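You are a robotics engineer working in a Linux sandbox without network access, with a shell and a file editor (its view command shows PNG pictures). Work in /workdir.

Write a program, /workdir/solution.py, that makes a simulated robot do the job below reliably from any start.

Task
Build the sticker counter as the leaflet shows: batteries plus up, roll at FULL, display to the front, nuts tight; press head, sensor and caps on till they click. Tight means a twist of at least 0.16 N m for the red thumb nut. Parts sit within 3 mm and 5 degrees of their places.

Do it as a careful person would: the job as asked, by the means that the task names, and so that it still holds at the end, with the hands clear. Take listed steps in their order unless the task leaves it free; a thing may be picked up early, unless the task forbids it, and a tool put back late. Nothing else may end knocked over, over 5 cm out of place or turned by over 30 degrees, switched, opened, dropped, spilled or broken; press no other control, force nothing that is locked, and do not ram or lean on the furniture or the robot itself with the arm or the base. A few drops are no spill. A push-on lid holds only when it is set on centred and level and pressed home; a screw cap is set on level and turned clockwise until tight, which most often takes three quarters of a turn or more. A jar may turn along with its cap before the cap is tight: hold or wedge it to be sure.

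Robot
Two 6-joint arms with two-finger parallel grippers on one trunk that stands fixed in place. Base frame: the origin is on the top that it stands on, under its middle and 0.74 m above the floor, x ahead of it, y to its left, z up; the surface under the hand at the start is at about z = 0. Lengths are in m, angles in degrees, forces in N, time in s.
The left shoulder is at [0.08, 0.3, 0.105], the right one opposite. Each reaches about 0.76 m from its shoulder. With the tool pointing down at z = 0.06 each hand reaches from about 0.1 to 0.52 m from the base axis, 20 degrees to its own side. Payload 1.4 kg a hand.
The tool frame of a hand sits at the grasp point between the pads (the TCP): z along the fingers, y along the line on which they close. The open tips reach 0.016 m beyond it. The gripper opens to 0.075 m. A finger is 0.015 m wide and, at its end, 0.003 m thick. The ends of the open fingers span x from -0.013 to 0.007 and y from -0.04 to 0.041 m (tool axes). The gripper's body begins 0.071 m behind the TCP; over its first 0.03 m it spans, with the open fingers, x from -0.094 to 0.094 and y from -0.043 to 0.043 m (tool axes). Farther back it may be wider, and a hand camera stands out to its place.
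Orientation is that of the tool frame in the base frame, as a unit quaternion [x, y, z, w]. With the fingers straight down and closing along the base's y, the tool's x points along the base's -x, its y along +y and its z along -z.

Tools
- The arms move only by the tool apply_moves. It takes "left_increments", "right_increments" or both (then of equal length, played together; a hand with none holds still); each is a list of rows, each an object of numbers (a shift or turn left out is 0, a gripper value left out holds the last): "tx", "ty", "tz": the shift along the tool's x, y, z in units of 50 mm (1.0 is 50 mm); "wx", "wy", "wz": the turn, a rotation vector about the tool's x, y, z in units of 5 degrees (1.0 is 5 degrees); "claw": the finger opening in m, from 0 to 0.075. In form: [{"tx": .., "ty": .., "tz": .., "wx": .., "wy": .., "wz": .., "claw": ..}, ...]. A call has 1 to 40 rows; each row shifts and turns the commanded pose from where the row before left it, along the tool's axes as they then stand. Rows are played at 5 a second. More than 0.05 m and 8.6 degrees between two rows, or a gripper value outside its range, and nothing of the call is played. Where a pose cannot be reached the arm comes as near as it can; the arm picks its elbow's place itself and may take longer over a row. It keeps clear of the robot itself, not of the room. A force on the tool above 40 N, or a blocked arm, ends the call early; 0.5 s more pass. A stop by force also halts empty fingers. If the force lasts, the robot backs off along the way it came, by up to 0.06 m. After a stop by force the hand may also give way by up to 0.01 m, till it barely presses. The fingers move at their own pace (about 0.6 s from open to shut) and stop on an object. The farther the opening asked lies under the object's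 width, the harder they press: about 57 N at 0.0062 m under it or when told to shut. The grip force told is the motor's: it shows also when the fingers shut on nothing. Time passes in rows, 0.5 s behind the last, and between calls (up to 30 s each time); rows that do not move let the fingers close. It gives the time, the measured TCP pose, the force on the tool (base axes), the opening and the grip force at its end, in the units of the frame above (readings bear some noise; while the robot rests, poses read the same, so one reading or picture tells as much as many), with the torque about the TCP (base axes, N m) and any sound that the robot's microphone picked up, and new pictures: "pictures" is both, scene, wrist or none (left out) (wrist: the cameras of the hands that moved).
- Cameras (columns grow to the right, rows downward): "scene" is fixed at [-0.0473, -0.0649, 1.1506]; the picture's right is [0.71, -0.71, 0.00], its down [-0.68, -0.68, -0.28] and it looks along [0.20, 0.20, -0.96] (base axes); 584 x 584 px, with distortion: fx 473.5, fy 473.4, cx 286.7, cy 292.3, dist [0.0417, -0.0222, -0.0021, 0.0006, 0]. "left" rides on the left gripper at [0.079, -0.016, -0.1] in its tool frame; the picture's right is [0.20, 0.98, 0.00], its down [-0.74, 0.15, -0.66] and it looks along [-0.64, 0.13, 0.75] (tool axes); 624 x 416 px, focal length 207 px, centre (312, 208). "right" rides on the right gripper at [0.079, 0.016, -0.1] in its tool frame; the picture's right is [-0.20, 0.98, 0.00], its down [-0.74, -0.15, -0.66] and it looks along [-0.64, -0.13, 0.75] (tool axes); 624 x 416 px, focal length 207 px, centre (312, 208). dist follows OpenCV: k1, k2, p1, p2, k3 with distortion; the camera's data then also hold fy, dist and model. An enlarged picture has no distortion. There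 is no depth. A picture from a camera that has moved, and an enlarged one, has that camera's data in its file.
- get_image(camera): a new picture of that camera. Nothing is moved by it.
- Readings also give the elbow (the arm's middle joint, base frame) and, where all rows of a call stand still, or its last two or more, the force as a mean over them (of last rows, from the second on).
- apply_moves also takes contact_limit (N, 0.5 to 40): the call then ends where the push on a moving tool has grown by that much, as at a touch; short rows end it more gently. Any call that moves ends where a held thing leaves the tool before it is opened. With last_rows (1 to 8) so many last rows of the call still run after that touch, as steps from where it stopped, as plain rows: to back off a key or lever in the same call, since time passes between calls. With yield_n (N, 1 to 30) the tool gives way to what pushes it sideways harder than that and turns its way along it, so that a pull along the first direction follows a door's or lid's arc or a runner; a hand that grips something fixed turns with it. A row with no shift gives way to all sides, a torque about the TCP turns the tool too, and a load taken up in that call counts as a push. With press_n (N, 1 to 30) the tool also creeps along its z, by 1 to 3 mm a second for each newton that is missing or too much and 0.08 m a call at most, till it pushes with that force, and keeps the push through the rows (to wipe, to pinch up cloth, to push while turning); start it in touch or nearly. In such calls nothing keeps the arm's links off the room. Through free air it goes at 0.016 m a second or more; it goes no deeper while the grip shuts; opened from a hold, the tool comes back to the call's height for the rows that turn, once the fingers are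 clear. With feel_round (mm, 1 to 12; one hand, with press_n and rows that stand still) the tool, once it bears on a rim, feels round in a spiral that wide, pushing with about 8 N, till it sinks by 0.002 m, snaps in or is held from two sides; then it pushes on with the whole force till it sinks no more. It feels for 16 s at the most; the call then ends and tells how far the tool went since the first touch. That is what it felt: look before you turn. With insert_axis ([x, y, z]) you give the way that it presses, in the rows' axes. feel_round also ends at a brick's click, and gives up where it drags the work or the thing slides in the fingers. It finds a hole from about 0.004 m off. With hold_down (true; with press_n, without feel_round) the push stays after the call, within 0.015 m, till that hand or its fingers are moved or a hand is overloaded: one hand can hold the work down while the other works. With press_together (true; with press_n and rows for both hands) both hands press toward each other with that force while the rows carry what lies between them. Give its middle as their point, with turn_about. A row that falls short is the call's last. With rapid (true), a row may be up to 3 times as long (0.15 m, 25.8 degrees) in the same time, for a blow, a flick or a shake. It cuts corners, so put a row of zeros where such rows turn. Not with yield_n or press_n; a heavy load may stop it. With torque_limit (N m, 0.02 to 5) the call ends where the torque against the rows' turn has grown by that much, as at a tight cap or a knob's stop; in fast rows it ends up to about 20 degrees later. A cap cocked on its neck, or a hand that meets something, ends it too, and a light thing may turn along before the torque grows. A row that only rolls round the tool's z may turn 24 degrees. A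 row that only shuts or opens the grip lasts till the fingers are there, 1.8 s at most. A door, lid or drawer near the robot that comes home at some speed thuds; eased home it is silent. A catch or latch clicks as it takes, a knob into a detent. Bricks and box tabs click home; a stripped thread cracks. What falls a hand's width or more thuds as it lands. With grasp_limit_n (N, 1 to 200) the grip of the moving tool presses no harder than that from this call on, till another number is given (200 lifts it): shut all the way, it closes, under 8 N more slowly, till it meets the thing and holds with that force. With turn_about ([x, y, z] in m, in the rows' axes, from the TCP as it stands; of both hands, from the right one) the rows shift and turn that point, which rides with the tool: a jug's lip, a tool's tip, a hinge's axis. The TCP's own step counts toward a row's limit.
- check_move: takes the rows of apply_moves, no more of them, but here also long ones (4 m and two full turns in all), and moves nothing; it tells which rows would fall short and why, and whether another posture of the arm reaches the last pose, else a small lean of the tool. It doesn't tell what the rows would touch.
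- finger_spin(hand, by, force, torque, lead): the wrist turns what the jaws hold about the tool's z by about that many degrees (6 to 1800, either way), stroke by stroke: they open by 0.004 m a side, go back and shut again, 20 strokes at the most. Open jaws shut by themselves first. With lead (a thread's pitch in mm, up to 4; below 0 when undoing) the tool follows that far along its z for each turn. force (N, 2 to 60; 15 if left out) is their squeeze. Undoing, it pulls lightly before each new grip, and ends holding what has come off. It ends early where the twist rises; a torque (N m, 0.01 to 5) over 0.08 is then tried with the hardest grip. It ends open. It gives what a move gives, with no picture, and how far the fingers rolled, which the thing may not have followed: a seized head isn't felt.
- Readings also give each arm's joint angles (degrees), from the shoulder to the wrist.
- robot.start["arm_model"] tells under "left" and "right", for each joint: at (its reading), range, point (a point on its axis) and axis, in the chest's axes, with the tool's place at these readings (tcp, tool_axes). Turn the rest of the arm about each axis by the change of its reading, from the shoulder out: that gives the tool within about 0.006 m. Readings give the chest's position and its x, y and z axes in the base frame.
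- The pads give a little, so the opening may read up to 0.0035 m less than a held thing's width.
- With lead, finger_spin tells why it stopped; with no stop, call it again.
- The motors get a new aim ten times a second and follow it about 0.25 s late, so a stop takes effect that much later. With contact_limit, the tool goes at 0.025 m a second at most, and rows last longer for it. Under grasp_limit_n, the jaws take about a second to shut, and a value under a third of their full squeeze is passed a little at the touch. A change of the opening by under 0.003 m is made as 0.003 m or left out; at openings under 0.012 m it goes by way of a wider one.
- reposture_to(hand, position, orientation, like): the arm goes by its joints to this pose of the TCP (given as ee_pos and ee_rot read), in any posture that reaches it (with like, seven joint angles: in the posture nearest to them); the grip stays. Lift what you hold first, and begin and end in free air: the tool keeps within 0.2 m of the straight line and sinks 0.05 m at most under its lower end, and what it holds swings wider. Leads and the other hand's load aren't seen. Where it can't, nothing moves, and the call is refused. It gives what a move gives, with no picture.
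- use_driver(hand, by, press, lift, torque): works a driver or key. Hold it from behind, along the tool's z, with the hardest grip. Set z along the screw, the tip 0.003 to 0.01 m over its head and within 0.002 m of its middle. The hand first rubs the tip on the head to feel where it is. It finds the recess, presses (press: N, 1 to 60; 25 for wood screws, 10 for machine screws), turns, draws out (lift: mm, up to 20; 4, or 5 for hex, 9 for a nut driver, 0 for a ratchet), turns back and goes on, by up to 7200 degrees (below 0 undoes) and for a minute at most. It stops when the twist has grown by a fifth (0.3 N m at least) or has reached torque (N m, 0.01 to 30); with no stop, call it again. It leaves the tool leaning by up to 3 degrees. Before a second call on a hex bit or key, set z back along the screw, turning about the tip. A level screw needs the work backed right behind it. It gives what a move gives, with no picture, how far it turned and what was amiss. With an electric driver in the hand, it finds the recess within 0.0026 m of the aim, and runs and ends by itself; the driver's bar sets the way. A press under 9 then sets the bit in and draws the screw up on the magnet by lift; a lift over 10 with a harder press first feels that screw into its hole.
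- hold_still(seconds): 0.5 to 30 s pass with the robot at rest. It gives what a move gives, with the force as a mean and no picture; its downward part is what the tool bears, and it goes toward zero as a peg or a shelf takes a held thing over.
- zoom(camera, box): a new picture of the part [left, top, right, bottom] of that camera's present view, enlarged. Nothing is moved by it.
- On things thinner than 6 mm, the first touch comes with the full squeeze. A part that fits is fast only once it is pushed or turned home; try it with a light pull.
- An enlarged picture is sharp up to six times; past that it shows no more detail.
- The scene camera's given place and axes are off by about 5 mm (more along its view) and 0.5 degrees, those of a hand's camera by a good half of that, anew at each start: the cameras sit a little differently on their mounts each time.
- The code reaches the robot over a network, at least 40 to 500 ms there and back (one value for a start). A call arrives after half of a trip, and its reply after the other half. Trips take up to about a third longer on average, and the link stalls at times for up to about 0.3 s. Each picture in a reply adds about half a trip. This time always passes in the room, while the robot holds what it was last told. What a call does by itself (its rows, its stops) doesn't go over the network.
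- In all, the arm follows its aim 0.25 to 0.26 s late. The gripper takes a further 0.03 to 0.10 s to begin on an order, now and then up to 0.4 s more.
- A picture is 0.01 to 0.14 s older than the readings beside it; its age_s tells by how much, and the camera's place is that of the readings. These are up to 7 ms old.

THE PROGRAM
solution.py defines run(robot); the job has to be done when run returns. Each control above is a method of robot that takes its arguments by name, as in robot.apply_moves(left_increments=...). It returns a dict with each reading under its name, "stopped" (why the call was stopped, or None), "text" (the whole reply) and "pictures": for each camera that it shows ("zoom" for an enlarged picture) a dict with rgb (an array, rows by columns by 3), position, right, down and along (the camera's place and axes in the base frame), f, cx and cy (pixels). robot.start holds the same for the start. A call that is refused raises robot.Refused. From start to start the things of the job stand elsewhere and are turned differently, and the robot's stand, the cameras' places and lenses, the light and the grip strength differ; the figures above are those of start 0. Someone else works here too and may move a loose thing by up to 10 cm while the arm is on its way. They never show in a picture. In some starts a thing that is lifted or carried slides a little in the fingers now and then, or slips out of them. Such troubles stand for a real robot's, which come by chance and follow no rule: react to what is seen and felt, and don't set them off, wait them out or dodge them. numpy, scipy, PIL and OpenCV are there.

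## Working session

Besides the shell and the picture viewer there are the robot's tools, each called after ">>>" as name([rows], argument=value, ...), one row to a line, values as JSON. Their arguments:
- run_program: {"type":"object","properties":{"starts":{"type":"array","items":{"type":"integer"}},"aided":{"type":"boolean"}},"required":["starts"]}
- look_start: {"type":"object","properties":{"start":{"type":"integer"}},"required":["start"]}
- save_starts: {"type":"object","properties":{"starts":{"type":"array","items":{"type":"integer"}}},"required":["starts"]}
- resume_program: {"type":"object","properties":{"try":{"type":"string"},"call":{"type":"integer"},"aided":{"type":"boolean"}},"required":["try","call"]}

Start 0 reads:
t: 0.0
left_ee_pos: [0.398, 0.2973, 0.1354]
left_ee_rot: [-0.002, 1.0, -0.003, 0.001]
left_ft_force: [0.1, -0.1, 0.4]
left_moment: [0.04, 0.0, -0.03]
left_width: 0.075
left_grip_force: 0.0
left_joint angles: [0.3, 25.0, 0.0, 71.6, 83.3, 89.7, 0.5]
left_elbow: [0.191, 0.299, 0.3441]
right_ee_pos: [0.3986, -0.2975, 0.1308]
right_ee_rot: [0.001, 1.0, 0.003, 0.001]
right_ft_force: [0.3, -0.4, -0.1]
right_moment: [0.01, 0.02, -0.01]
right_width: 0.075
right_grip_force: 0.2
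right_joint angles: [0.2, 24.8, 0.0, 72.9, 82.2, 89.7, 0.4]
right_elbow: [0.191, -0.2988, 0.3451]
chest position: [-0.0001, 0.0, 0.105]
chest axes: [[1.0, 0.0, 0.0], [0.0, 1.0, 0.0], [0.0, 0.0, 1.0]]
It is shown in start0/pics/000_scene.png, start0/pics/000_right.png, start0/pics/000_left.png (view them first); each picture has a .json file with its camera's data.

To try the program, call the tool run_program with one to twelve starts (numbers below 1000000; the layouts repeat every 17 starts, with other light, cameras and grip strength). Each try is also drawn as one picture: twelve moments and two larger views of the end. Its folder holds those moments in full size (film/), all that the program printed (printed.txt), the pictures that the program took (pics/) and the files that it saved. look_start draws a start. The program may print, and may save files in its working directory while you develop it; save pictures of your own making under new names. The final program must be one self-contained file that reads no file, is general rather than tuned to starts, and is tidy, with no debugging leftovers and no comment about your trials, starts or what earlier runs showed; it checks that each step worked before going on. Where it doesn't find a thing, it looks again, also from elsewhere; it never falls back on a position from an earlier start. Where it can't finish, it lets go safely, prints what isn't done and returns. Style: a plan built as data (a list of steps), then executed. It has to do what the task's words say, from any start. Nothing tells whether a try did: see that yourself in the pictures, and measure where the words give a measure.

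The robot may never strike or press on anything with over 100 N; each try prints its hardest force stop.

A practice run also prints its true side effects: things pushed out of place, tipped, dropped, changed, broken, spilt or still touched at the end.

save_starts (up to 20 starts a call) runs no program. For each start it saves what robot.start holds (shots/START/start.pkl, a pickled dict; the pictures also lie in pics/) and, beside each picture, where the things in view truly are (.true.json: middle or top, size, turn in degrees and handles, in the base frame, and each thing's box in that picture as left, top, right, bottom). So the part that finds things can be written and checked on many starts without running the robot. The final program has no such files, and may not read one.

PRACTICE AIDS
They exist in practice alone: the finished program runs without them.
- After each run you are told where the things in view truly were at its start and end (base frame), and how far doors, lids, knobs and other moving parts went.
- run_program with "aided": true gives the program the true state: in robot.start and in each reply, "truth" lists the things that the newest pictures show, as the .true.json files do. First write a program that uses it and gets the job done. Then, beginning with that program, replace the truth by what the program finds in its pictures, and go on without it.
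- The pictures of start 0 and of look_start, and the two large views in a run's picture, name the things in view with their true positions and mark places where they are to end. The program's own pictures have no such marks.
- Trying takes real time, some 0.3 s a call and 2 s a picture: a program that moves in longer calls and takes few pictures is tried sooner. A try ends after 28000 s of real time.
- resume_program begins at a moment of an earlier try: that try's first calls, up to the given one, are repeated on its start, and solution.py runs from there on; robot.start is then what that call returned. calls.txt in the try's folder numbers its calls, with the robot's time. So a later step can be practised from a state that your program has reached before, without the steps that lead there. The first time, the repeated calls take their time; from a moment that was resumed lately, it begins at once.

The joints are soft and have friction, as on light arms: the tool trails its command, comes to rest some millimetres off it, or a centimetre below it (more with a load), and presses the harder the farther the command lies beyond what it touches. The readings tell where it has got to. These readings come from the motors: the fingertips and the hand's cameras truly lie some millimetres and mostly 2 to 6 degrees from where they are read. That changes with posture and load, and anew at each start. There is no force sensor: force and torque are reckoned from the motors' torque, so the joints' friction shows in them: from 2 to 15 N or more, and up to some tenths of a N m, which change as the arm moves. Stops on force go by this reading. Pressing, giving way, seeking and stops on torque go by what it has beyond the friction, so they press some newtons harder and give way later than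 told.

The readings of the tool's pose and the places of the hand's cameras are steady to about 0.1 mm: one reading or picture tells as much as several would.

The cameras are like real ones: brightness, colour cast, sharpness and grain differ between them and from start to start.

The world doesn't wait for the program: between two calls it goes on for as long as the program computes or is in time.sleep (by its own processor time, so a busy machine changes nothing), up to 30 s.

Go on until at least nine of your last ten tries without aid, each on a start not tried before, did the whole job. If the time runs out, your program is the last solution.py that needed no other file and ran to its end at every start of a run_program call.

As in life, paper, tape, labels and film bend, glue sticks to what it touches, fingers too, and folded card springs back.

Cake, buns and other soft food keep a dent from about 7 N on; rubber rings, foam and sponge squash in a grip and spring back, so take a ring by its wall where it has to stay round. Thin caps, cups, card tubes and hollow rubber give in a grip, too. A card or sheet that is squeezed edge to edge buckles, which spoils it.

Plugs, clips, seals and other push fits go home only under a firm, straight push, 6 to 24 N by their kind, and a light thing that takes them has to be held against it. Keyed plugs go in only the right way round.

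```bash
cd /workdir; ls -laR . | head -50; cat start0/pics/*.json; nproc; free -g; python3 --version; pip list 2>/dev/null
```

```text
.:
total 16
drwxr-xr-x  4 agent agent 4096 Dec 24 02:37 .
drwxr-xr-x 22 root  root  4096 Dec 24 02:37 ..
drwxr-xr-x  2 agent agent 4096 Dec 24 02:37 pics
drwxr-xr-x  3 agent agent 4096 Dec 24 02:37 start0

./pics:
total 8
drwxr-xr-x 2 agent agent 4096 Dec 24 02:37 .
drwxr-xr-x 4 agent agent 4096 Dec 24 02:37 ..

./start0:
total 12
drwxr-xr-x 3 agent agent 4096 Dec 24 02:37 .
drwxr-xr-x 4 agent agent 4096 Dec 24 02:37 ..
drwxr-xr-x 2 agent agent 4096 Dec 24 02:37 pics

./start0/pics:
total 1128
drwxr-xr-x 2 agent agent   4096 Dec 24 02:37 .
drwxr-xr-x 3 agent agent   4096 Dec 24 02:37 ..
-rw-r--r-- 1 agent agent    198 Jan  1  1970 000_left.json
-rw-r--r-- 1 agent agent 325029 Jan  1  1970 000_left.png
-rw-r--r-- 1 agent agent    198 Jan  1  1970 000_right.json
-rw-r--r-- 1 agent agent 351384 Jan  1  1970 000_right.png
-rw-r--r-- 1 agent agent    279 Jan  1  1970 000_scene.json
-rw-r--r-- 1 agent agent 453079 Jan  1  1970 000_scene.png
{"position": [0.3192, 0.2816, 0.235], "right": [-0.2055, 0.9786, -0.0052], "down": [0.7369, 0.1583, 0.6571], "along": [0.6439, 0.1312, -0.7537], "f": 207.2, "cx": 312.0, "cy": 208.0, "age_s": 0.032}{"position": [0.3199, -0.282, 0.2306], "right": [0.2058, 0.9786, 0.0057], "down": [0.7368, -0.1588, 0.6573], "along": [0.644, -0.1311, -0.7537], "f": 207.2, "cx": 312.0, "cy": 208.0, "age_s": 0.047}{"position": [-0.0473, -0.0649, 1.1506], "right": [0.7055, -0.7087, 0.0], "down": [-0.6805, -0.6773, -0.2796], "along": [0.1982, 0.1972, -0.9601], "f": 473.5, "cx": 286.7, "cy": 292.3, "fy": 473.4, "dist": [0.0417, -0.0222, -0.0021, 0.0006, 0], "model": "radial", "age_s": 0.024}2
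               total        used        free      shared  buff/cache   available
Mem:               3           0           3           0           0           3
Swap:              0           0           0
Python 3.13.15
```

View /workdir/start0/pics/000_scene.png

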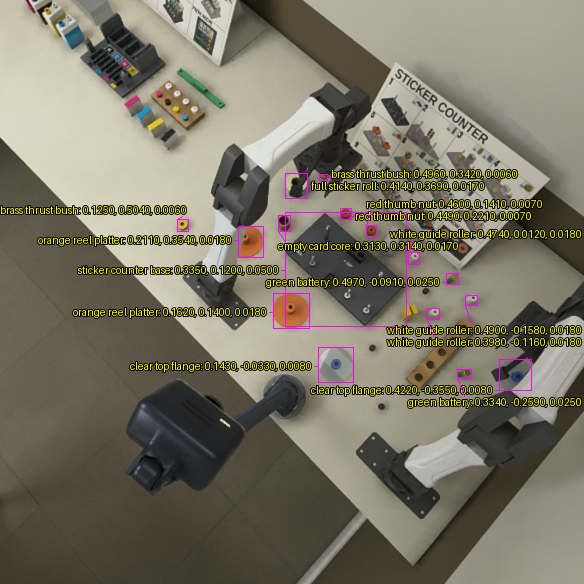

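View /workdir/start0/pics/000_right.png

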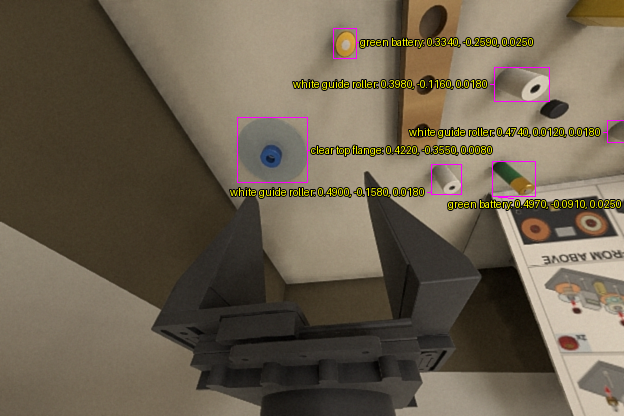

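View /workdir/start0/pics/000_left.png

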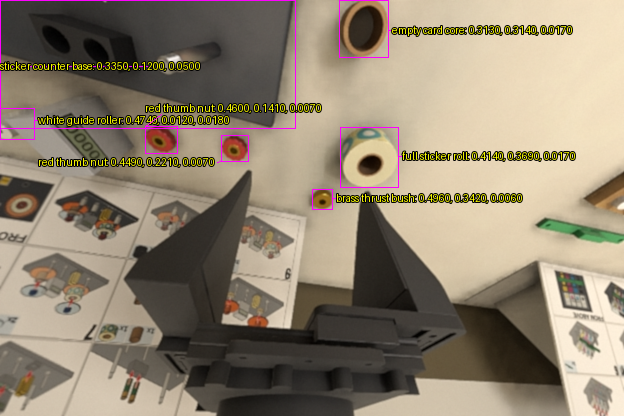

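>>> save_starts(starts=[0,1,2,3,4,5,6,7,8,9,10,11,12,13,14,15,16])

```text
shots/0: start.pkl, pics/000_scene.true.json, pics/000_right.true.json, pics/000_left.true.json
shots/1: start.pkl, pics/000_scene.true.json, pics/000_right.true.json, pics/000_left.true.json
shots/2: start.pkl, pics/000_scene.true.json, pics/000_right.true.json, pics/000_left.true.json
shots/3: start.pkl, pics/000_scene.true.json, pics/000_right.true.json, pics/000_left.true.json
shots/4: start.pkl, pics/000_scene.true.json, pics/000_right.true.json, pics/000_left.true.json
shots/5: start.pkl, pics/000_scene.true.json, pics/000_right.true.json, pics/000_left.true.json
shots/6: start.pkl, pics/000_scene.true.json, pics/000_right.true.json, pics/000_left.true.json
shots/7: start.pkl, pics/000_scene.true.json, pics/000_right.true.json, pics/000_left.true.json
shots/8: start.pkl, pics/000_scene.true.json, pics/000_right.true.json, pics/000_left.true.json
shots/9: start.pkl, pics/000_scene.true.json, pics/000_right.true.json, pics/000_left.true.json
shots/10: start.pkl, pics/000_scene.true.json, pics/000_right.true.json, pics/000_left.true.json
shots/11: start.pkl, pics/000_scene.true.json, pics/000_right.true.json, pics/000_left.true.json
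shots/12: start.pkl, pics/000_scene.true.json, pics/000_right.true.json, pics/000_left.true.json
shots/13: start.pkl, pics/000_scene.true.json, pics/000_right.true.json, pics/000_left.true.json
shots/14: start.pkl, pics/000_scene.true.json, pics/000_right.true.json, pics/000_left.true.json
shots/15: start.pkl, pics/000_scene.true.json, pics/000_right.true.json, pics/000_left.true.json
shots/16: start.pkl, pics/000_scene.true.json, pics/000_right.true.json, pics/000_left.true.json
```

```bash
cd /workdir; ls -R shots | head -30; cat shots/0/pics/*scene*.true.json; python3 -c "
import numpy, scipy, cv2, PIL; print(numpy.__version__, scipy.__version__, cv2.__version__, PIL.__version__)"; python3 -c "import matplotlib; print(matplotlib.__version__)"; python3 -c "import sklearn"; python3 -c "import torch"; python3 -c "import numba"; which gcc g++ cc
```

```text
shots:
0
1
10
11
12
13
14
15
16
2
3
4
5
6
7
8
9

shots/0:
pics
start.pkl

shots/0/pics:
000_left.json
000_left.png
000_left.true.json
000_right.json
000_right.png
000_right.true.json
{"time_s": 0.0, "things": [{"name": "sticker counter base", "centre": [0.335, 0.12, 0.05], "size": [0.28, 0.15, 0.1], "yaw": -90.0, "tilt": 0, "foot_top_z": [0.0, 0.1], "box": [285, 212, 406, 326]}, {"name": "brass thrust bush", "centre": [0.496, 0.342, 0.006], "size": [0.028, 0.027, 0.012], "yaw": 122.0, "tilt": 0, "foot_top_z": [0.0, 0.012], "box": [319, 174, 327, 180]}, {"name": "orange reel platter", "centre": [0.211, 0.354, 0.018], "size": [0.09, 0.088, 0.036], "yaw": 152.0, "tilt": 0, "foot_top_z": [0.0, 0.036], "box": [238, 226, 263, 257]}, {"name": "clear top flange", "centre": [0.143, -0.033, 0.008], "size": [0.084, 0.082, 0.015], "yaw": -82.0, "tilt": 0, "foot_top_z": [0.0, 0.015], "box": [318, 347, 353, 382]}, {"name": "brass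 thrust bush", "centre": [0.125, 0.504, 0.006], "size": [0.028, 0.027, 0.012], "yaw": -61.0, "tilt": 0, "foot_top_z": [0.0, 0.012], "box": [177, 219, 188, 231]}, {"name": "orange reel platter", "centre": [0.162, 0.14, 0.018], "size": [0.09, 0.088, 0.036], "yaw": 57.0, "tilt": 0, "foot_top_z": [0.0, 0.036], "box": [273, 293, 309, 328]}, {"name": "clear top flange", "centre": [0.422, -0.355, 0.008], "size": [0.084, 0.082, 0.015], "yaw": 110.0, "tilt": 0, "foot_top_z": [0.0, 0.015], "box": [499, 359, 531, 390]}, {"name": "full sticker roll", "centre": [0.414, 0.369, 0.017], "size": [0.058, 0.057, 0.034], "yaw": 142.0, "tilt": 0, "foot_top_z": [0.0, 0.034], "box": [285, 173, 307, 198]}, {"name": "empty card core", "centre": [0.313, 0.314, 0.017], "size": [0.032, 0.032, 0.034], "yaw": -179.0, "tilt": 0, "foot_top_z": [0.0, 0.034], "box": [278, 215, 290, 231]}, {"name": "white guide roller", "centre": [0.49, -0.158, 0.018], "size": [0.018, 0.018, 0.036], "yaw": 141.0, "tilt": 0, "foot_top_z": [0.0, 0.036], "box": [465, 295, 477, 305]}, {"name": "white guide roller", "centre": [0.398, -0.116, 0.018], "size": [0.018, 0.018, 0.036], "yaw": 159.0, "tilt": 0, "foot_top_z": [0.0, 0.036], "box": [427, 308, 439, 319]}, {"name": "white guide roller", "centre": [0.474, 0.012, 0.018], "size": [0.018, 0.018, 0.036], "yaw": -135.0, "tilt": 0, "foot_top_z": [0.0, 0.036], "box": [408, 252, 419, 264]}, {"name": "green battery", "centre": [0.334, -0.259, 0.025], "size": [0.014, 0.014, 0.05], "yaw": -14.0, "tilt": 0, "foot_top_z": [0.0, 0.05], "box": [457, 369, 471, 378]}, {"name": "green battery", "centre": [0.497, -0.091, 0.025], "size": [0.014, 0.014, 0.05], "yaw": 116.0, "tilt": 0, "foot_top_z": [0.0, 0.05], "box": [446, 273, 458, 284]}, {"name": "red thumb nut", "centre": [0.449, 0.221, 0.007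], "size": [0.028, 0.026, 0.013], "yaw": -154.0, "tilt": 0, "foot_top_z": [0.0, 0.013], "box": [340, 208, 351, 219]}, {"name": "red thumb nut", "centre": [0.46, 0.141, 0.007], "size": [0.028, 0.026, 0.013], "yaw": 175.0, "tilt": 0, "foot_top_z": [0.0, 0.013], "box": [366, 225, 376, 236]}]}2.3.5 1.16.1 4.12.0 12.3.0Traceback (most recent call last):
  File "<string>", line 1, in <module>
    import matplotlib; print(matplotlib.__version__)
    ^^^^^^^^^^^^^^^^^
ModuleNotFoundError: No module named 'matplotlib'
Traceback (most recent call last):
  File "<string>", line 1, in <module>
    import sklearn
ModuleNotFoundError: No module named 'sklearn'
Traceback (most recent call last):
  File "<string>", line 1, in <module>
    import torch
ModuleNotFoundError: No module named 'torch'
Traceback (most recent call last):
  File "<string>", line 1, in <module>
    import numba
ModuleNotFoundError: No module named 'numba'
which: no gcc in (/usr/local/sbin:/usr/local/bin:/usr/sbin:/usr/bin:/sbin:/bin)
which: no g++ in (/usr/local/sbin:/usr/local/bin:/usr/sbin:/usr/bin:/sbin:/bin)
which: no cc in (/usr/local/sbin:/usr/local/bin:/usr/sbin:/usr/bin:/sbin:/bin)
```

```bash
cd /workdir; cat > solution.py <<'EOF'
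import numpy as np
from PIL import Image
def run(robot):
    print(robot.start.keys())
    print(robot.start['text'] if 'text' in robot.start else '')
    print(robot.start['arm_model'])
    print([m for m in dir(robot) if not m.startswith('_')])
    boxes=[[350,55,560,265],[355,60,455,160],[420,90,520,190],[460,130,560,230],[400,160,500,260],[275,205,415,345],[390,240,490,340],[400,320,500,420],[320,200,420,300]]
    for i,b in enumerate(boxes):
        r=robot.zoom(camera='scene',box=b)
        p=r['pictures']['zoom']
        print({k:v for k,v in p.items() if k!='rgb'}, p['rgb'].shape, r.keys())
        Image.fromarray(p['rgb']).save(f'z{i}.png')
    print(r['text'])
EOF
python3 - <<'EOF'
import pickle
s=pickle.load(open('/workdir/shots/0/start.pkl','rb'))
for k,v in s.items():
    if k=='pictures':
        for c,p in v.items(): print(c,{a:b for a,b in p.items() if a!='rgb'})
    else: print(k,v)
EOF
```

```text
stopped None
text t: 0.0
left_ee_pos: [0.398, 0.2973, 0.1354]
left_ee_rot: [-0.002, 1.0, -0.003, 0.001]
left_ft_force: [0.1, -0.1, 0.4]
left_moment: [0.04, 0.0, -0.03]
left_width: 0.075
left_grip_force: 0.0
left_joint angles: [0.3, 25.0, 0.0, 71.6, 83.3, 89.7, 0.5]
left_elbow: [0.191, 0.299, 0.3441]
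right_ee_pos: [0.3986, -0.2975, 0.1308]
right_ee_rot: [0.001, 1.0, 0.003, 0.001]
right_ft_force: [0.3, -0.4, -0.1]
right_moment: [0.01, 0.02, -0.01]
right_width: 0.075
right_grip_force: 0.2
right_joint angles: [0.2, 24.8, 0.0, 72.9, 82.2, 89.7, 0.4]
right_elbow: [0.191, -0.2988, 0.3451]
chest position: [-0.0001, 0.0, 0.105]
chest axes: [[1.0, 0.0, 0.0], [0.0, 1.0, 0.0], [0.0, 0.0, 1.0]]
t 0.0
left_ee_pos [0.398, 0.2973, 0.1354]
left_ee_rot [-0.002, 1.0, -0.003, 0.001]
left_ft_force [0.1, -0.1, 0.4]
left_moment [0.04, 0.0, -0.03]
left_width 0.075
left_grip_force 0.0
left_joint angles [0.3, 25.0, 0.0, 71.6, 83.3, 89.7, 0.5]
left_elbow [0.191, 0.299, 0.3441]
right_ee_pos [0.3986, -0.2975, 0.1308]
right_ee_rot [0.001, 1.0, 0.003, 0.001]
right_ft_force [0.3, -0.4, -0.1]
right_moment [0.01, 0.02, -0.01]
right_width 0.075
right_grip_force 0.2
right_joint angles [0.2, 24.8, 0.0, 72.9, 82.2, 89.7, 0.4]
right_elbow [0.191, -0.2988, 0.3451]
chest position [-0.0001, 0.0, 0.105]
chest axes [[1.0, 0.0, 0.0], [0.0, 1.0, 0.0], [0.0, 0.0, 1.0]]
scene {'position': array([-0.0473, -0.0649,  1.1506]), 'right': array([ 0.7055, -0.7087,  0.    ]), 'down': array([-0.6805, -0.6773, -0.2796]), 'along': array([ 0.1982,  0.1972, -0.9601]), 'f': 473.5, 'cx': 286.7, 'cy': 292.3, 'fy': 473.4, 'dist': array([ 0.0417, -0.0222, -0.0021,  0.0006,  0.    ]), 'model': 'radial', 'age_s': 0.024}
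right {'position': array([ 0.3199, -0.282 ,  0.2306]), 'right': array([0.2058, 0.9786, 0.0057]), 'down': array([ 0.7368, -0.1588,  0.6573]), 'along': array([ 0.644 , -0.1311, -0.7537]), 'f': 207.2, 'cx': 312.0, 'cy': 208.0, 'age_s': 0.047}
left {'position': array([0.3192, 0.2816, 0.235 ]), 'right': array([-0.2055,  0.9786, -0.0052]), 'down': array([0.7369, 0.1583, 0.6571]), 'along': array([ 0.6439,  0.1312, -0.7537]), 'f': 207.2, 'cx': 312.0, 'cy': 208.0, 'age_s': 0.032}
arm_model {'left': {'at': [0.28, 24.96, 0.0, 71.64, 83.29, 89.72, 0.46], 'range': [[-148.0, 173.0], [-88.0, 118.0], [0.0, 0.0], [2.0, 175.0], [-88.0, 88.0], [2.0, 178.0], [-118.0, 118.0]], 'point': [[0.06, 0.3, -0.0409], [0.08, 0.2999, 0.0], [0.08, 0.2999, 0.0], [0.1914, 0.2993, 0.2394], [0.4417, 0.2981, 0.2708], [0.4813, 0.298, 0.1969], [0.4419, 0.298, 0.1615]], 'axis': [[0.0, 0.0, -1.0], [0.0048, 1.0, 0.0], [0.0, 0.0, 0.0], [0.0048, 1.0, 0.0], [0.0048, 1.0, 0.0], [1.0, -0.0048, 0.0018], [-0.0018, 0.005, 1.0]], 'slides': [False, False, False, False, False, False, False], 'tcp': [0.3981, 0.2972, 0.0304], 'tool_axes': [[-1.0, -0.0032, -0.0018], [-0.0032, 1.0, -0.005], [0.0018, -0.005, -1.0]]}, 'right': {'at': [0.23, 24.85, 0.0, 72.87, 82.17, 89.71, 0.37], 'range': [[-148.0, 173.0], [-88.0, 118.0], [0.0, 0.0], [2.0, 175.0], [-88.0, 88.0], [2.0, 178.0], [-118.0, 118.0]], 'point': [[0.06, -0.3, -0.0409], [0.08, -0.2999, 0.0], [0.08, -0.2999, 0.0], [0.1909, -0.2994, 0.2396], [0.4418, -0.2984, 0.2662], [0.4814, -0.2983, 0.1923], [0.442, -0.2983, 0.1569]], 'axis': [[0.0, 0.0, 1.0], [-0.004, 1.0, 0.0], [0.0, 0.0, 0.0], [-0.004, 1.0, 0.0], [-0.004, 1.0, 0.0], [-1.0, -0.004, -0.0021], [0.0021, 0.0051, -1.0]], 'slides': [False, False, False, False, False, False, False], 'tcp': [0.3983, -0.2975, 0.0258], 'tool_axes':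 [[-1.0, 0.0024, -0.002], [0.0023, 1.0, 0.0051], [0.0021, 0.0051, -1.0]]}}
```

>>> run_program(starts=[0], aided=true)

```text
start 0: the program ran to its end; ended at 4 s after 9 calls; force stops 0; side effects: none; picture: runs/002_start0/film.png
truly, at the start (base frame, m): sticker counter base middle [0.335, 0.12, 0.05], turned -90.0 degrees; brass thrust bush middle [0.496, 0.342, 0.006], turned 122.0 degrees; orange reel platter middle [0.211, 0.354, 0.018], turned 152.0 degrees; clear top flange middle [0.143, -0.033, 0.008], turned -82.0 degrees; brass thrust bush middle [0.125, 0.504, 0.006], turned -61.0 degrees; orange reel platter middle [0.162, 0.14, 0.018], turned 57.0 degrees; clear top flange middle [0.422, -0.355, 0.008], turned 110.0 degrees; full sticker roll middle [0.414, 0.369, 0.017], turned 142.0 degrees; empty card core middle [0.313, 0.314, 0.017], turned -179.0 degrees; white guide roller middle [0.49, -0.158, 0.018], turned 141.0 degrees; white guide roller middle [0.398, -0.116, 0.018], turned 159.0 degrees; white guide roller middle [0.474, 0.012, 0.018], turned -135.0 degrees; green battery middle [0.334, -0.259, 0.025], turned -14.0 degrees; green battery middle [0.497, -0.091, 0.025], turned 116.0 degrees; red thumb nut middle [0.449, 0.221, 0.007], turned -154.0 degrees; red thumb nut middle [0.46, 0.141, 0.007], turned 175.0 degrees
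truly, at the end (base frame, m): sticker counter base middle [0.335, 0.12, 0.05], turned -90.0 degrees; brass thrust bush middle [0.496, 0.342, 0.006], turned 122.0 degrees; orange reel platter middle [0.211, 0.354, 0.018], turned 152.0 degrees; clear top flange middle [0.143, -0.033, 0.008], turned -82.0 degrees; brass thrust bush middle [0.125, 0.504, 0.006], turned -61.0 degrees; orange reel platter middle [0.162, 0.14, 0.018], turned 57.0 degrees; clear top flange middle [0.422, -0.355, 0.008], turned 110.0 degrees; full sticker roll middle [0.414, 0.369, 0.017], turned 142.0 degrees; empty card core middle [0.313, 0.314, 0.017], turned -179.0 degrees; white guide roller middle [0.49, -0.158, 0.018], turned 141.0 degrees; white guide roller middle [0.398, -0.116, 0.018], turned 159.0 degrees; white guide roller middle [0.474, 0.012, 0.018], turned -135.0 degrees; green battery middle [0.334, -0.259, 0.025], turned -14.0 degrees; green battery middle [0.497, -0.091, 0.025], turned 116.0 degrees; red thumb nut middle [0.449, 0.221, 0.007], turned -154.0 degrees; red thumb nut middle [0.46, 0.141, 0.007], turned 175.0 degrees
473, -0.0649,  1.1506]), 'right': array([ 0.7055, -0.7087,  0.    ]), 'down': array([-0.6805, -0.6773, -0.2796]), 'along': array([ 0.1982,  0.1972, -0.9601]), 'f': 2793.3, 'cx': -776.5, 'cy': 1178.9, 'age_s': 0.039} (584, 584, 3) dict_keys(['stopped', 'text', '5.90 times; it has an f, cx and cy of its own', 'truth', 'pictures'])
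{'position': array([-0.0473, -0.0649,  1.1506]), 'right': array([ 0.7055, -0.7087,  0.    ]), 'down': array([-0.6805, -0.6773, -0.2796]), 'along': array([ 0.1982,  0.1972, -0.9601]), 'f': 2788.8, 'cx': -1007.0, 'cy': 944.2, 'age_s': 0.035} (584, 584, 3) dict_keys(['stopped', 'text', '5.89 times; it has an f, cx and cy of its own', 'truth', 'pictures'])
{'position': array([-0.0473, -0.0649,  1.1506]), 'right': array([ 0.7055, -0.7087,  0.    ]), 'down': array([-0.6805, -0.6773, -0.2796]), 'along': array([ 0.1982,  0.1972, -0.9601]), 'f': 2779.6, 'cx': -659.1, 'cy': 770.7, 'age_s': 0.051} (584, 584, 3) dict_keys(['stopped', 'text', '5.87 times; it has an f, cx and cy of its own', 'truth', 'pictures'])
{'position': array([-0.0473, -0.0649,  1.1506]), 'right': array([ 0.7055, -0.7087,  0.    ]), 'down': array([-0.6805, -0.6773, -0.2796]), 'along': array([ 0.1982,  0.1972, -0.9601]), 'f': 1977.8, 'cx': 49.2, 'cy': 363.6, 'age_s': 0.04} (584, 584, 3) dict_keys(['stopped', 'text', '4.18 times; it has an f, cx and cy of its own', 'truth', 'pictures'])
{'position': array([-0.0473, -0.0649,  1.1506]), 'right': array([ 0.7055, -0.7087,  0.    ]), 'down': array([-0.6805, -0.6773, -0.2796]), 'along': array([ 0.1982,  0.1972, -0.9601]), 'f': 2772.9, 'cx': -600.5, 'cy': 305.0, 'age_s': 0.043} (584, 584, 3) dict_keys(['stopped', 'text', '5.86 times; it has an f, cx and cy of its own', 'truth', 'pictures'])
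{'position': array([-0.0473, -0.0649,  1.1506]), 'right': array([ 0.7055, -0.7087,  0.    ]), 'down': array([-0.6805, -0.6773, -0.2796]), 'along': array([ 0.1982,  0.1972, -0.9601]), 'f': 2775.1, 'cx': -658.5, 'cy': -162.3, 'age_s': 0.039} (584, 584, 3) dict_keys(['stopped', 'text', '5.86 times; it has an f, cx and cy of its own', 'truth', 'pictures'])
{'position': array([-0.0473, -0.0649,  1.1506]), 'right': array([ 0.7055, -0.7087,  0.    ]), 'down': array([-0.6805, -0.6773, -0.2796]), 'along': array([ 0.1982,  0.1972, -0.9601]), 'f': 2770.6, 'cx': -193.8, 'cy': 538.3, 'age_s': 0.031} (584, 584, 3) dict_keys(['stopped', 'text', '5.85 times; it has an f, cx and cy of its own', 'truth', 'pictures'])
5.85 times; it has an f, cx and cy of its own
```

```bash
cd /workdir; ls -R runs/002_start0 | head -80; cat runs/002_start0/printed.txt | head -40 | cut -c1-600; cat runs/002_start0/calls.txt
```

```text
runs/002_start0:
calls.txt
film
film.png
pics
printed.txt
solution.py
z0.png
z1.png
z2.png
z3.png
z4.png
z5.png
z6.png
z7.png
z8.png

runs/002_start0/film:
00_0s.png
01_0s.png
02_0s.png
03_0s.png
04_0s.png
05_0s.png
06_4s.png
07_4s.png
08_4s.png
09_4s.png
10_4s.png
11_4s.png

runs/002_start0/pics:
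000_left.json
000_left.png
000_right.json
000_right.png
000_scene.json
000_scene.png
001_zoom.json
001_zoom.png
002_zoom.json
002_zoom.png
003_zoom.json
003_zoom.png
004_zoom.json
004_zoom.png
005_zoom.json
005_zoom.png
006_zoom.json
006_zoom.png
007_zoom.json
007_zoom.png
008_zoom.json
008_zoom.png
009_zoom.json
009_zoom.png
dict_keys(['stopped', 'text', 't', 'left_ee_pos', 'left_ee_rot', 'left_ft_force', 'left_moment', 'left_width', 'left_grip_force', 'left_joint angles', 'left_elbow', 'right_ee_pos', 'right_ee_rot', 'right_ft_force', 'right_moment', 'right_width', 'right_grip_force', 'right_joint angles', 'right_elbow', 'chest position', 'chest axes', 'truth', 'pictures', 'arm_model'])
t: 0.0
left_ee_pos: [0.398, 0.2973, 0.1354]
left_ee_rot: [-0.002, 1.0, -0.003, 0.001]
left_ft_force: [0.1, -0.1, 0.4]
left_moment: [0.04, 0.0, -0.03]
left_width: 0.075
left_grip_force: 0.0
left_joint angles: [0.3, 25.0, 0.0, 71.6, 83.3, 89.7, 0.5]
left_elbow: [0.191, 0.299, 0.3441]
right_ee_pos: [0.3986, -0.2975, 0.1308]
right_ee_rot: [0.001, 1.0, 0.003, 0.001]
right_ft_force: [0.3, -0.4, -0.1]
right_moment: [0.01, 0.02, -0.01]
right_width: 0.075
right_grip_force: 0.2
right_joint angles: [0.2, 24.8, 0.0, 72.9, 82.2, 89.7, 0.4]
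right_elbow: [0.191, -0.2988, 0.3451]
chest position: [-0.0001, 0.0, 0.105]
chest axes: [[1.0, 0.0, 0.0], [0.0, 1.0, 0.0], [0.0, 0.0, 1.0]]
{'left': {'at': [0.28, 24.96, 0.0, 71.64, 83.29, 89.72, 0.46], 'range': [[-148.0, 173.0], [-88.0, 118.0], [0.0, 0.0], [2.0, 175.0], [-88.0, 88.0], [2.0, 178.0], [-118.0, 118.0]], 'point': [[0.06, 0.3, -0.0409], [0.08, 0.2999, 0.0], [0.08, 0.2999, 0.0], [0.1914, 0.2993, 0.2394], [0.4417, 0.2981, 0.2708], [0.4813, 0.298, 0.1969], [0.4419, 0.298, 0.1615]], 'axis': [[0.0, 0.0, -1.0], [0.0048, 1.0, 0.0], [0.0, 0.0, 0.0], [0.0048, 1.0, 0.0], [0.0048, 1.0, 0.0], [1.0, -0.0048, 0.0018], [-0.0018, 0.005, 1.0]], 'slides': [False, False, False, False, False, False, False], 'tcp': [0.3981, 0.2972, 0.0304]
['Refused', 'start']
{'position': array([-0.0473, -0.0649,  1.1506]), 'right': array([ 0.7055, -0.7087,  0.    ]), 'down': array([-0.6805, -0.6773, -0.2796]), 'along': array([ 0.1982,  0.1972, -0.9601]), 'f': 1331.2, 'cx': -175.3, 'cy': 658.7, 'age_s': 0.043} (584, 584, 3) dict_keys(['stopped', 'text', '2.81 times; it has an f, cx and cy of its own', 'truth', 'pictures'])
{'position': array([-0.0473, -0.0649,  1.1506]), 'right': array([ 0.7055, -0.7087,  0.    ]), 'down': array([-0.6805, -0.6773, -0.2796]), 'along': array([ 0.1982,  0.1972, -0.9601]), 'f': 2784.2, 'cx': -396.6, 'cy': 1351.6, 'age_s': 0.049} (584, 584, 3) dict_keys(['stopped', 'text', '5.88 times; it has an f, cx and cy of its own', 'truth', 'pictures'])
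{'position': array([-0.0473, -0.0649,  1.1506]), 'right': array([ 0.7055, -0.7087,  0.    ]), 'down': array([-0.6805, -0.6773, -0.2796]), 'along': array([ 0.1982,  0.1972, -0.9601]), 'f': 2793.3, 'cx': -776.5, 'cy': 1178.9, 'age_s': 0.039} (584, 584, 3) dict_keys(['stopped', 'text', '5.90 times; it has an f, cx and cy of its own', 'truth', 'pictures'])
{'position': array([-0.0473, -0.0649,  1.1506]), 'right': array([ 0.7055, -0.7087,  0.    ]), 'down': array([-0.6805, -0.6773, -0.2796]), 'along': array([ 0.1982,  0.1972, -0.9601]), 'f': 2788.8, 'cx': -1007.0, 'cy': 944.2, 'age_s': 0.035} (584, 584, 3) dict_keys(['stopped', 'text', '5.89 times; it has an f, cx and cy of its own', 'truth', 'pictures'])
{'position': array([-0.0473, -0.0649,  1.1506]), 'right': array([ 0.7055, -0.7087,  0.    ]), 'down': array([-0.6805, -0.6773, -0.2796]), 'along': array([ 0.1982,  0.1972, -0.9601]), 'f': 2779.6, 'cx': -659.1, 'cy': 770.7, 'age_s': 0.051} (584, 584, 3) dict_keys(['stopped', 'text', '5.87 times; it has an f, cx and cy of its own', 'truth', 'pictures'])
{'position': array([-0.0473, -0.0649,  1.1506]), 'right': array([ 0.7055, -0.7087,  0.    ]), 'down': array([-0.6805, -0.6773, -0.2796]), 'along': array([ 0.1982,  0.1972, -0.9601]), 'f': 1977.8, 'cx': 49.2, 'cy': 363.6, 'age_s': 0.04} (584, 584, 3) dict_keys(['stopped', 'text', '4.18 times; it has an f, cx and cy of its own', 'truth', 'pictures'])
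{'position': array([-0.0473, -0.0649,  1.1506]), 'right': array([ 0.7055, -0.7087,  0.    ]), 'down': array([-0.6805, -0.6773, -0.2796]), 'along': array([ 0.1982,  0.1972, -0.9601]), 'f': 2772.9, 'cx': -600.5, 'cy': 305.0, 'age_s': 0.043} (584, 584, 3) dict_keys(['stopped', 'text', '5.86 times; it has an f, cx and cy of its own', 'truth', 'pictures'])
{'position': array([-0.0473, -0.0649,  1.1506]), 'right': array([ 0.7055, -0.7087,  0.    ]), 'down': array([-0.6805, -0.6773, -0.2796]), 'along': array([ 0.1982,  0.1972, -0.9601]), 'f': 2775.1, 'cx': -658.5, 'cy': -162.3, 'age_s': 0.039} (584, 584, 3) dict_keys(['stopped', 'text', '5.86 times; it has an f, cx and cy of its own', 'truth', 'pictures'])
{'position': array([-0.0473, -0.0649,  1.1506]), 'right': array([ 0.7055, -0.7087,  0.    ]), 'down': array([-0.6805, -0.6773, -0.2796]), 'along': array([ 0.1982,  0.1972, -0.9601]), 'f': 2770.6, 'cx': -193.8, 'cy': 538.3, 'age_s': 0.031} (584, 584, 3) dict_keys(['stopped', 'text', '5.85 times; it has an f, cx and cy of its own', 'truth', 'pictures'])
5.85 times; it has an f, cx and cy of its own
1 0.1 s zoom
2 0.6 s zoom
3 0.9 s zoom
4 1.4 s zoom
5 1.8 s zoom
6 2.2 s zoom
7 2.7 s zoom
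8 3.1 s zoom
9 3.6 s zoom
```

View /workdir/runs/002_start0/film.png

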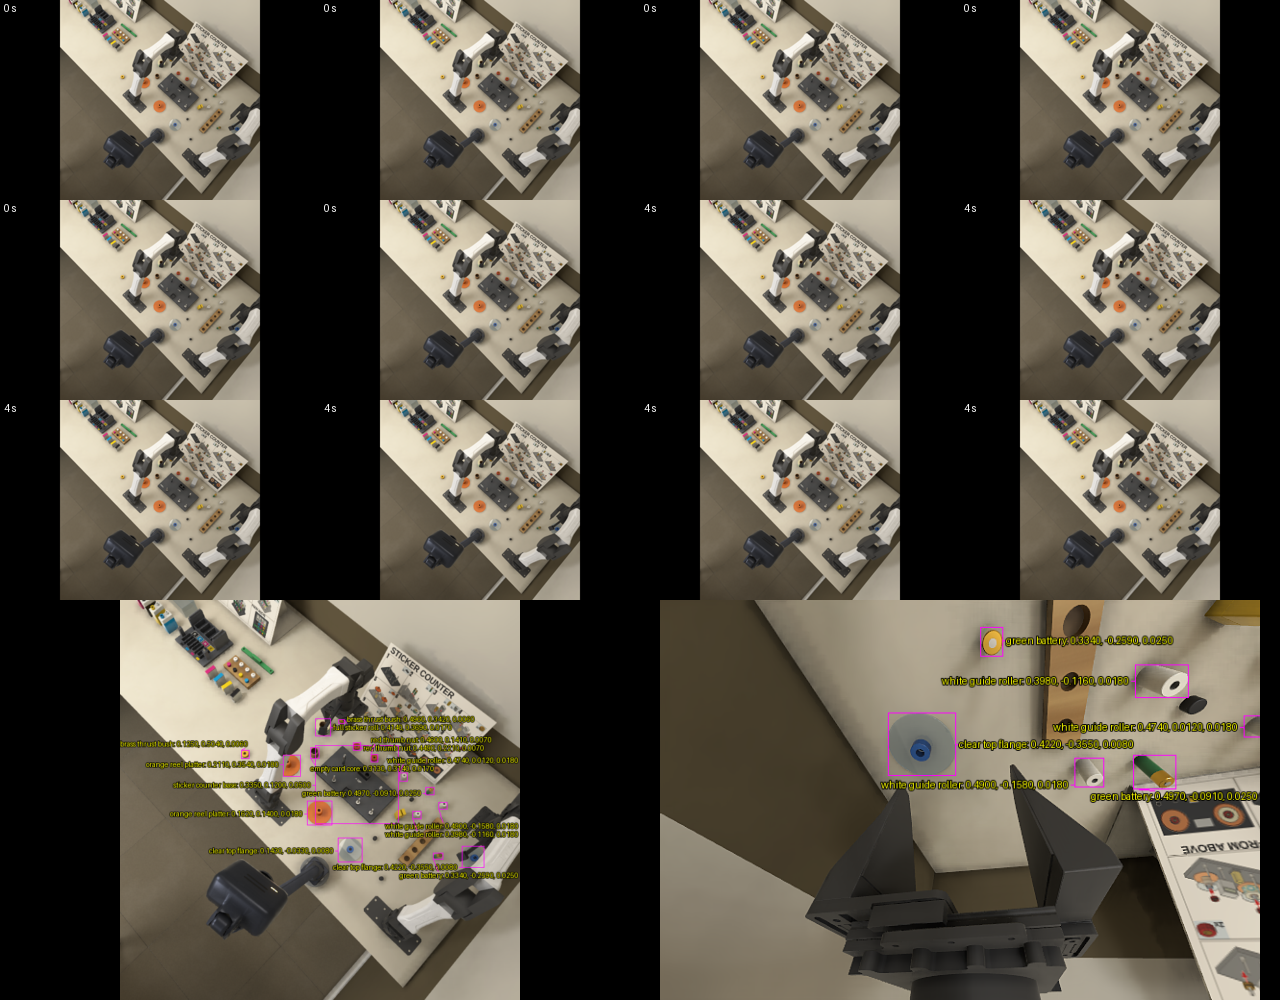

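```bash
cd /workdir; cat > mont.py <<'EOF'
import sys
from PIL import Image, ImageDraw
def mont(files,out,cols=2,scale=1.0,label=False):
    ims=[Image.open(f).convert('RGB') if isinstance(f,str) else Image.fromarray(f) for f in files]
    if scale!=1: ims=[i.resize((int(i.width*scale),int(i.height*scale)),Image.LANCZOS) for i in ims]
    w=max(i.width for i in ims);h=max(i.height for i in ims)
    rows=(len(ims)+cols-1)//cols
    M=Image.new('RGB',(w*cols,h*rows))
    for k,i in enumerate(ims):
        if label and isinstance(files[k],str): ImageDraw.Draw(i).text((2,2),files[k].split('/')[-1],fill=(255,255,0))
        M.paste(i,((k%cols)*w,(k//cols)*h))
    M.save(out)
if __name__=='__main__':
    mont(sys.argv[4:],sys.argv[1],int(sys.argv[2]),float(sys.argv[3]),True)
EOF
mkdir -p v; python3 mont.py v/a.png 2 1.3 runs/002_start0/z[1-4].png; python3 mont.py v/b.png 2 1.3 runs/002_start0/z[5-8].png
```

```text
(no output)
```

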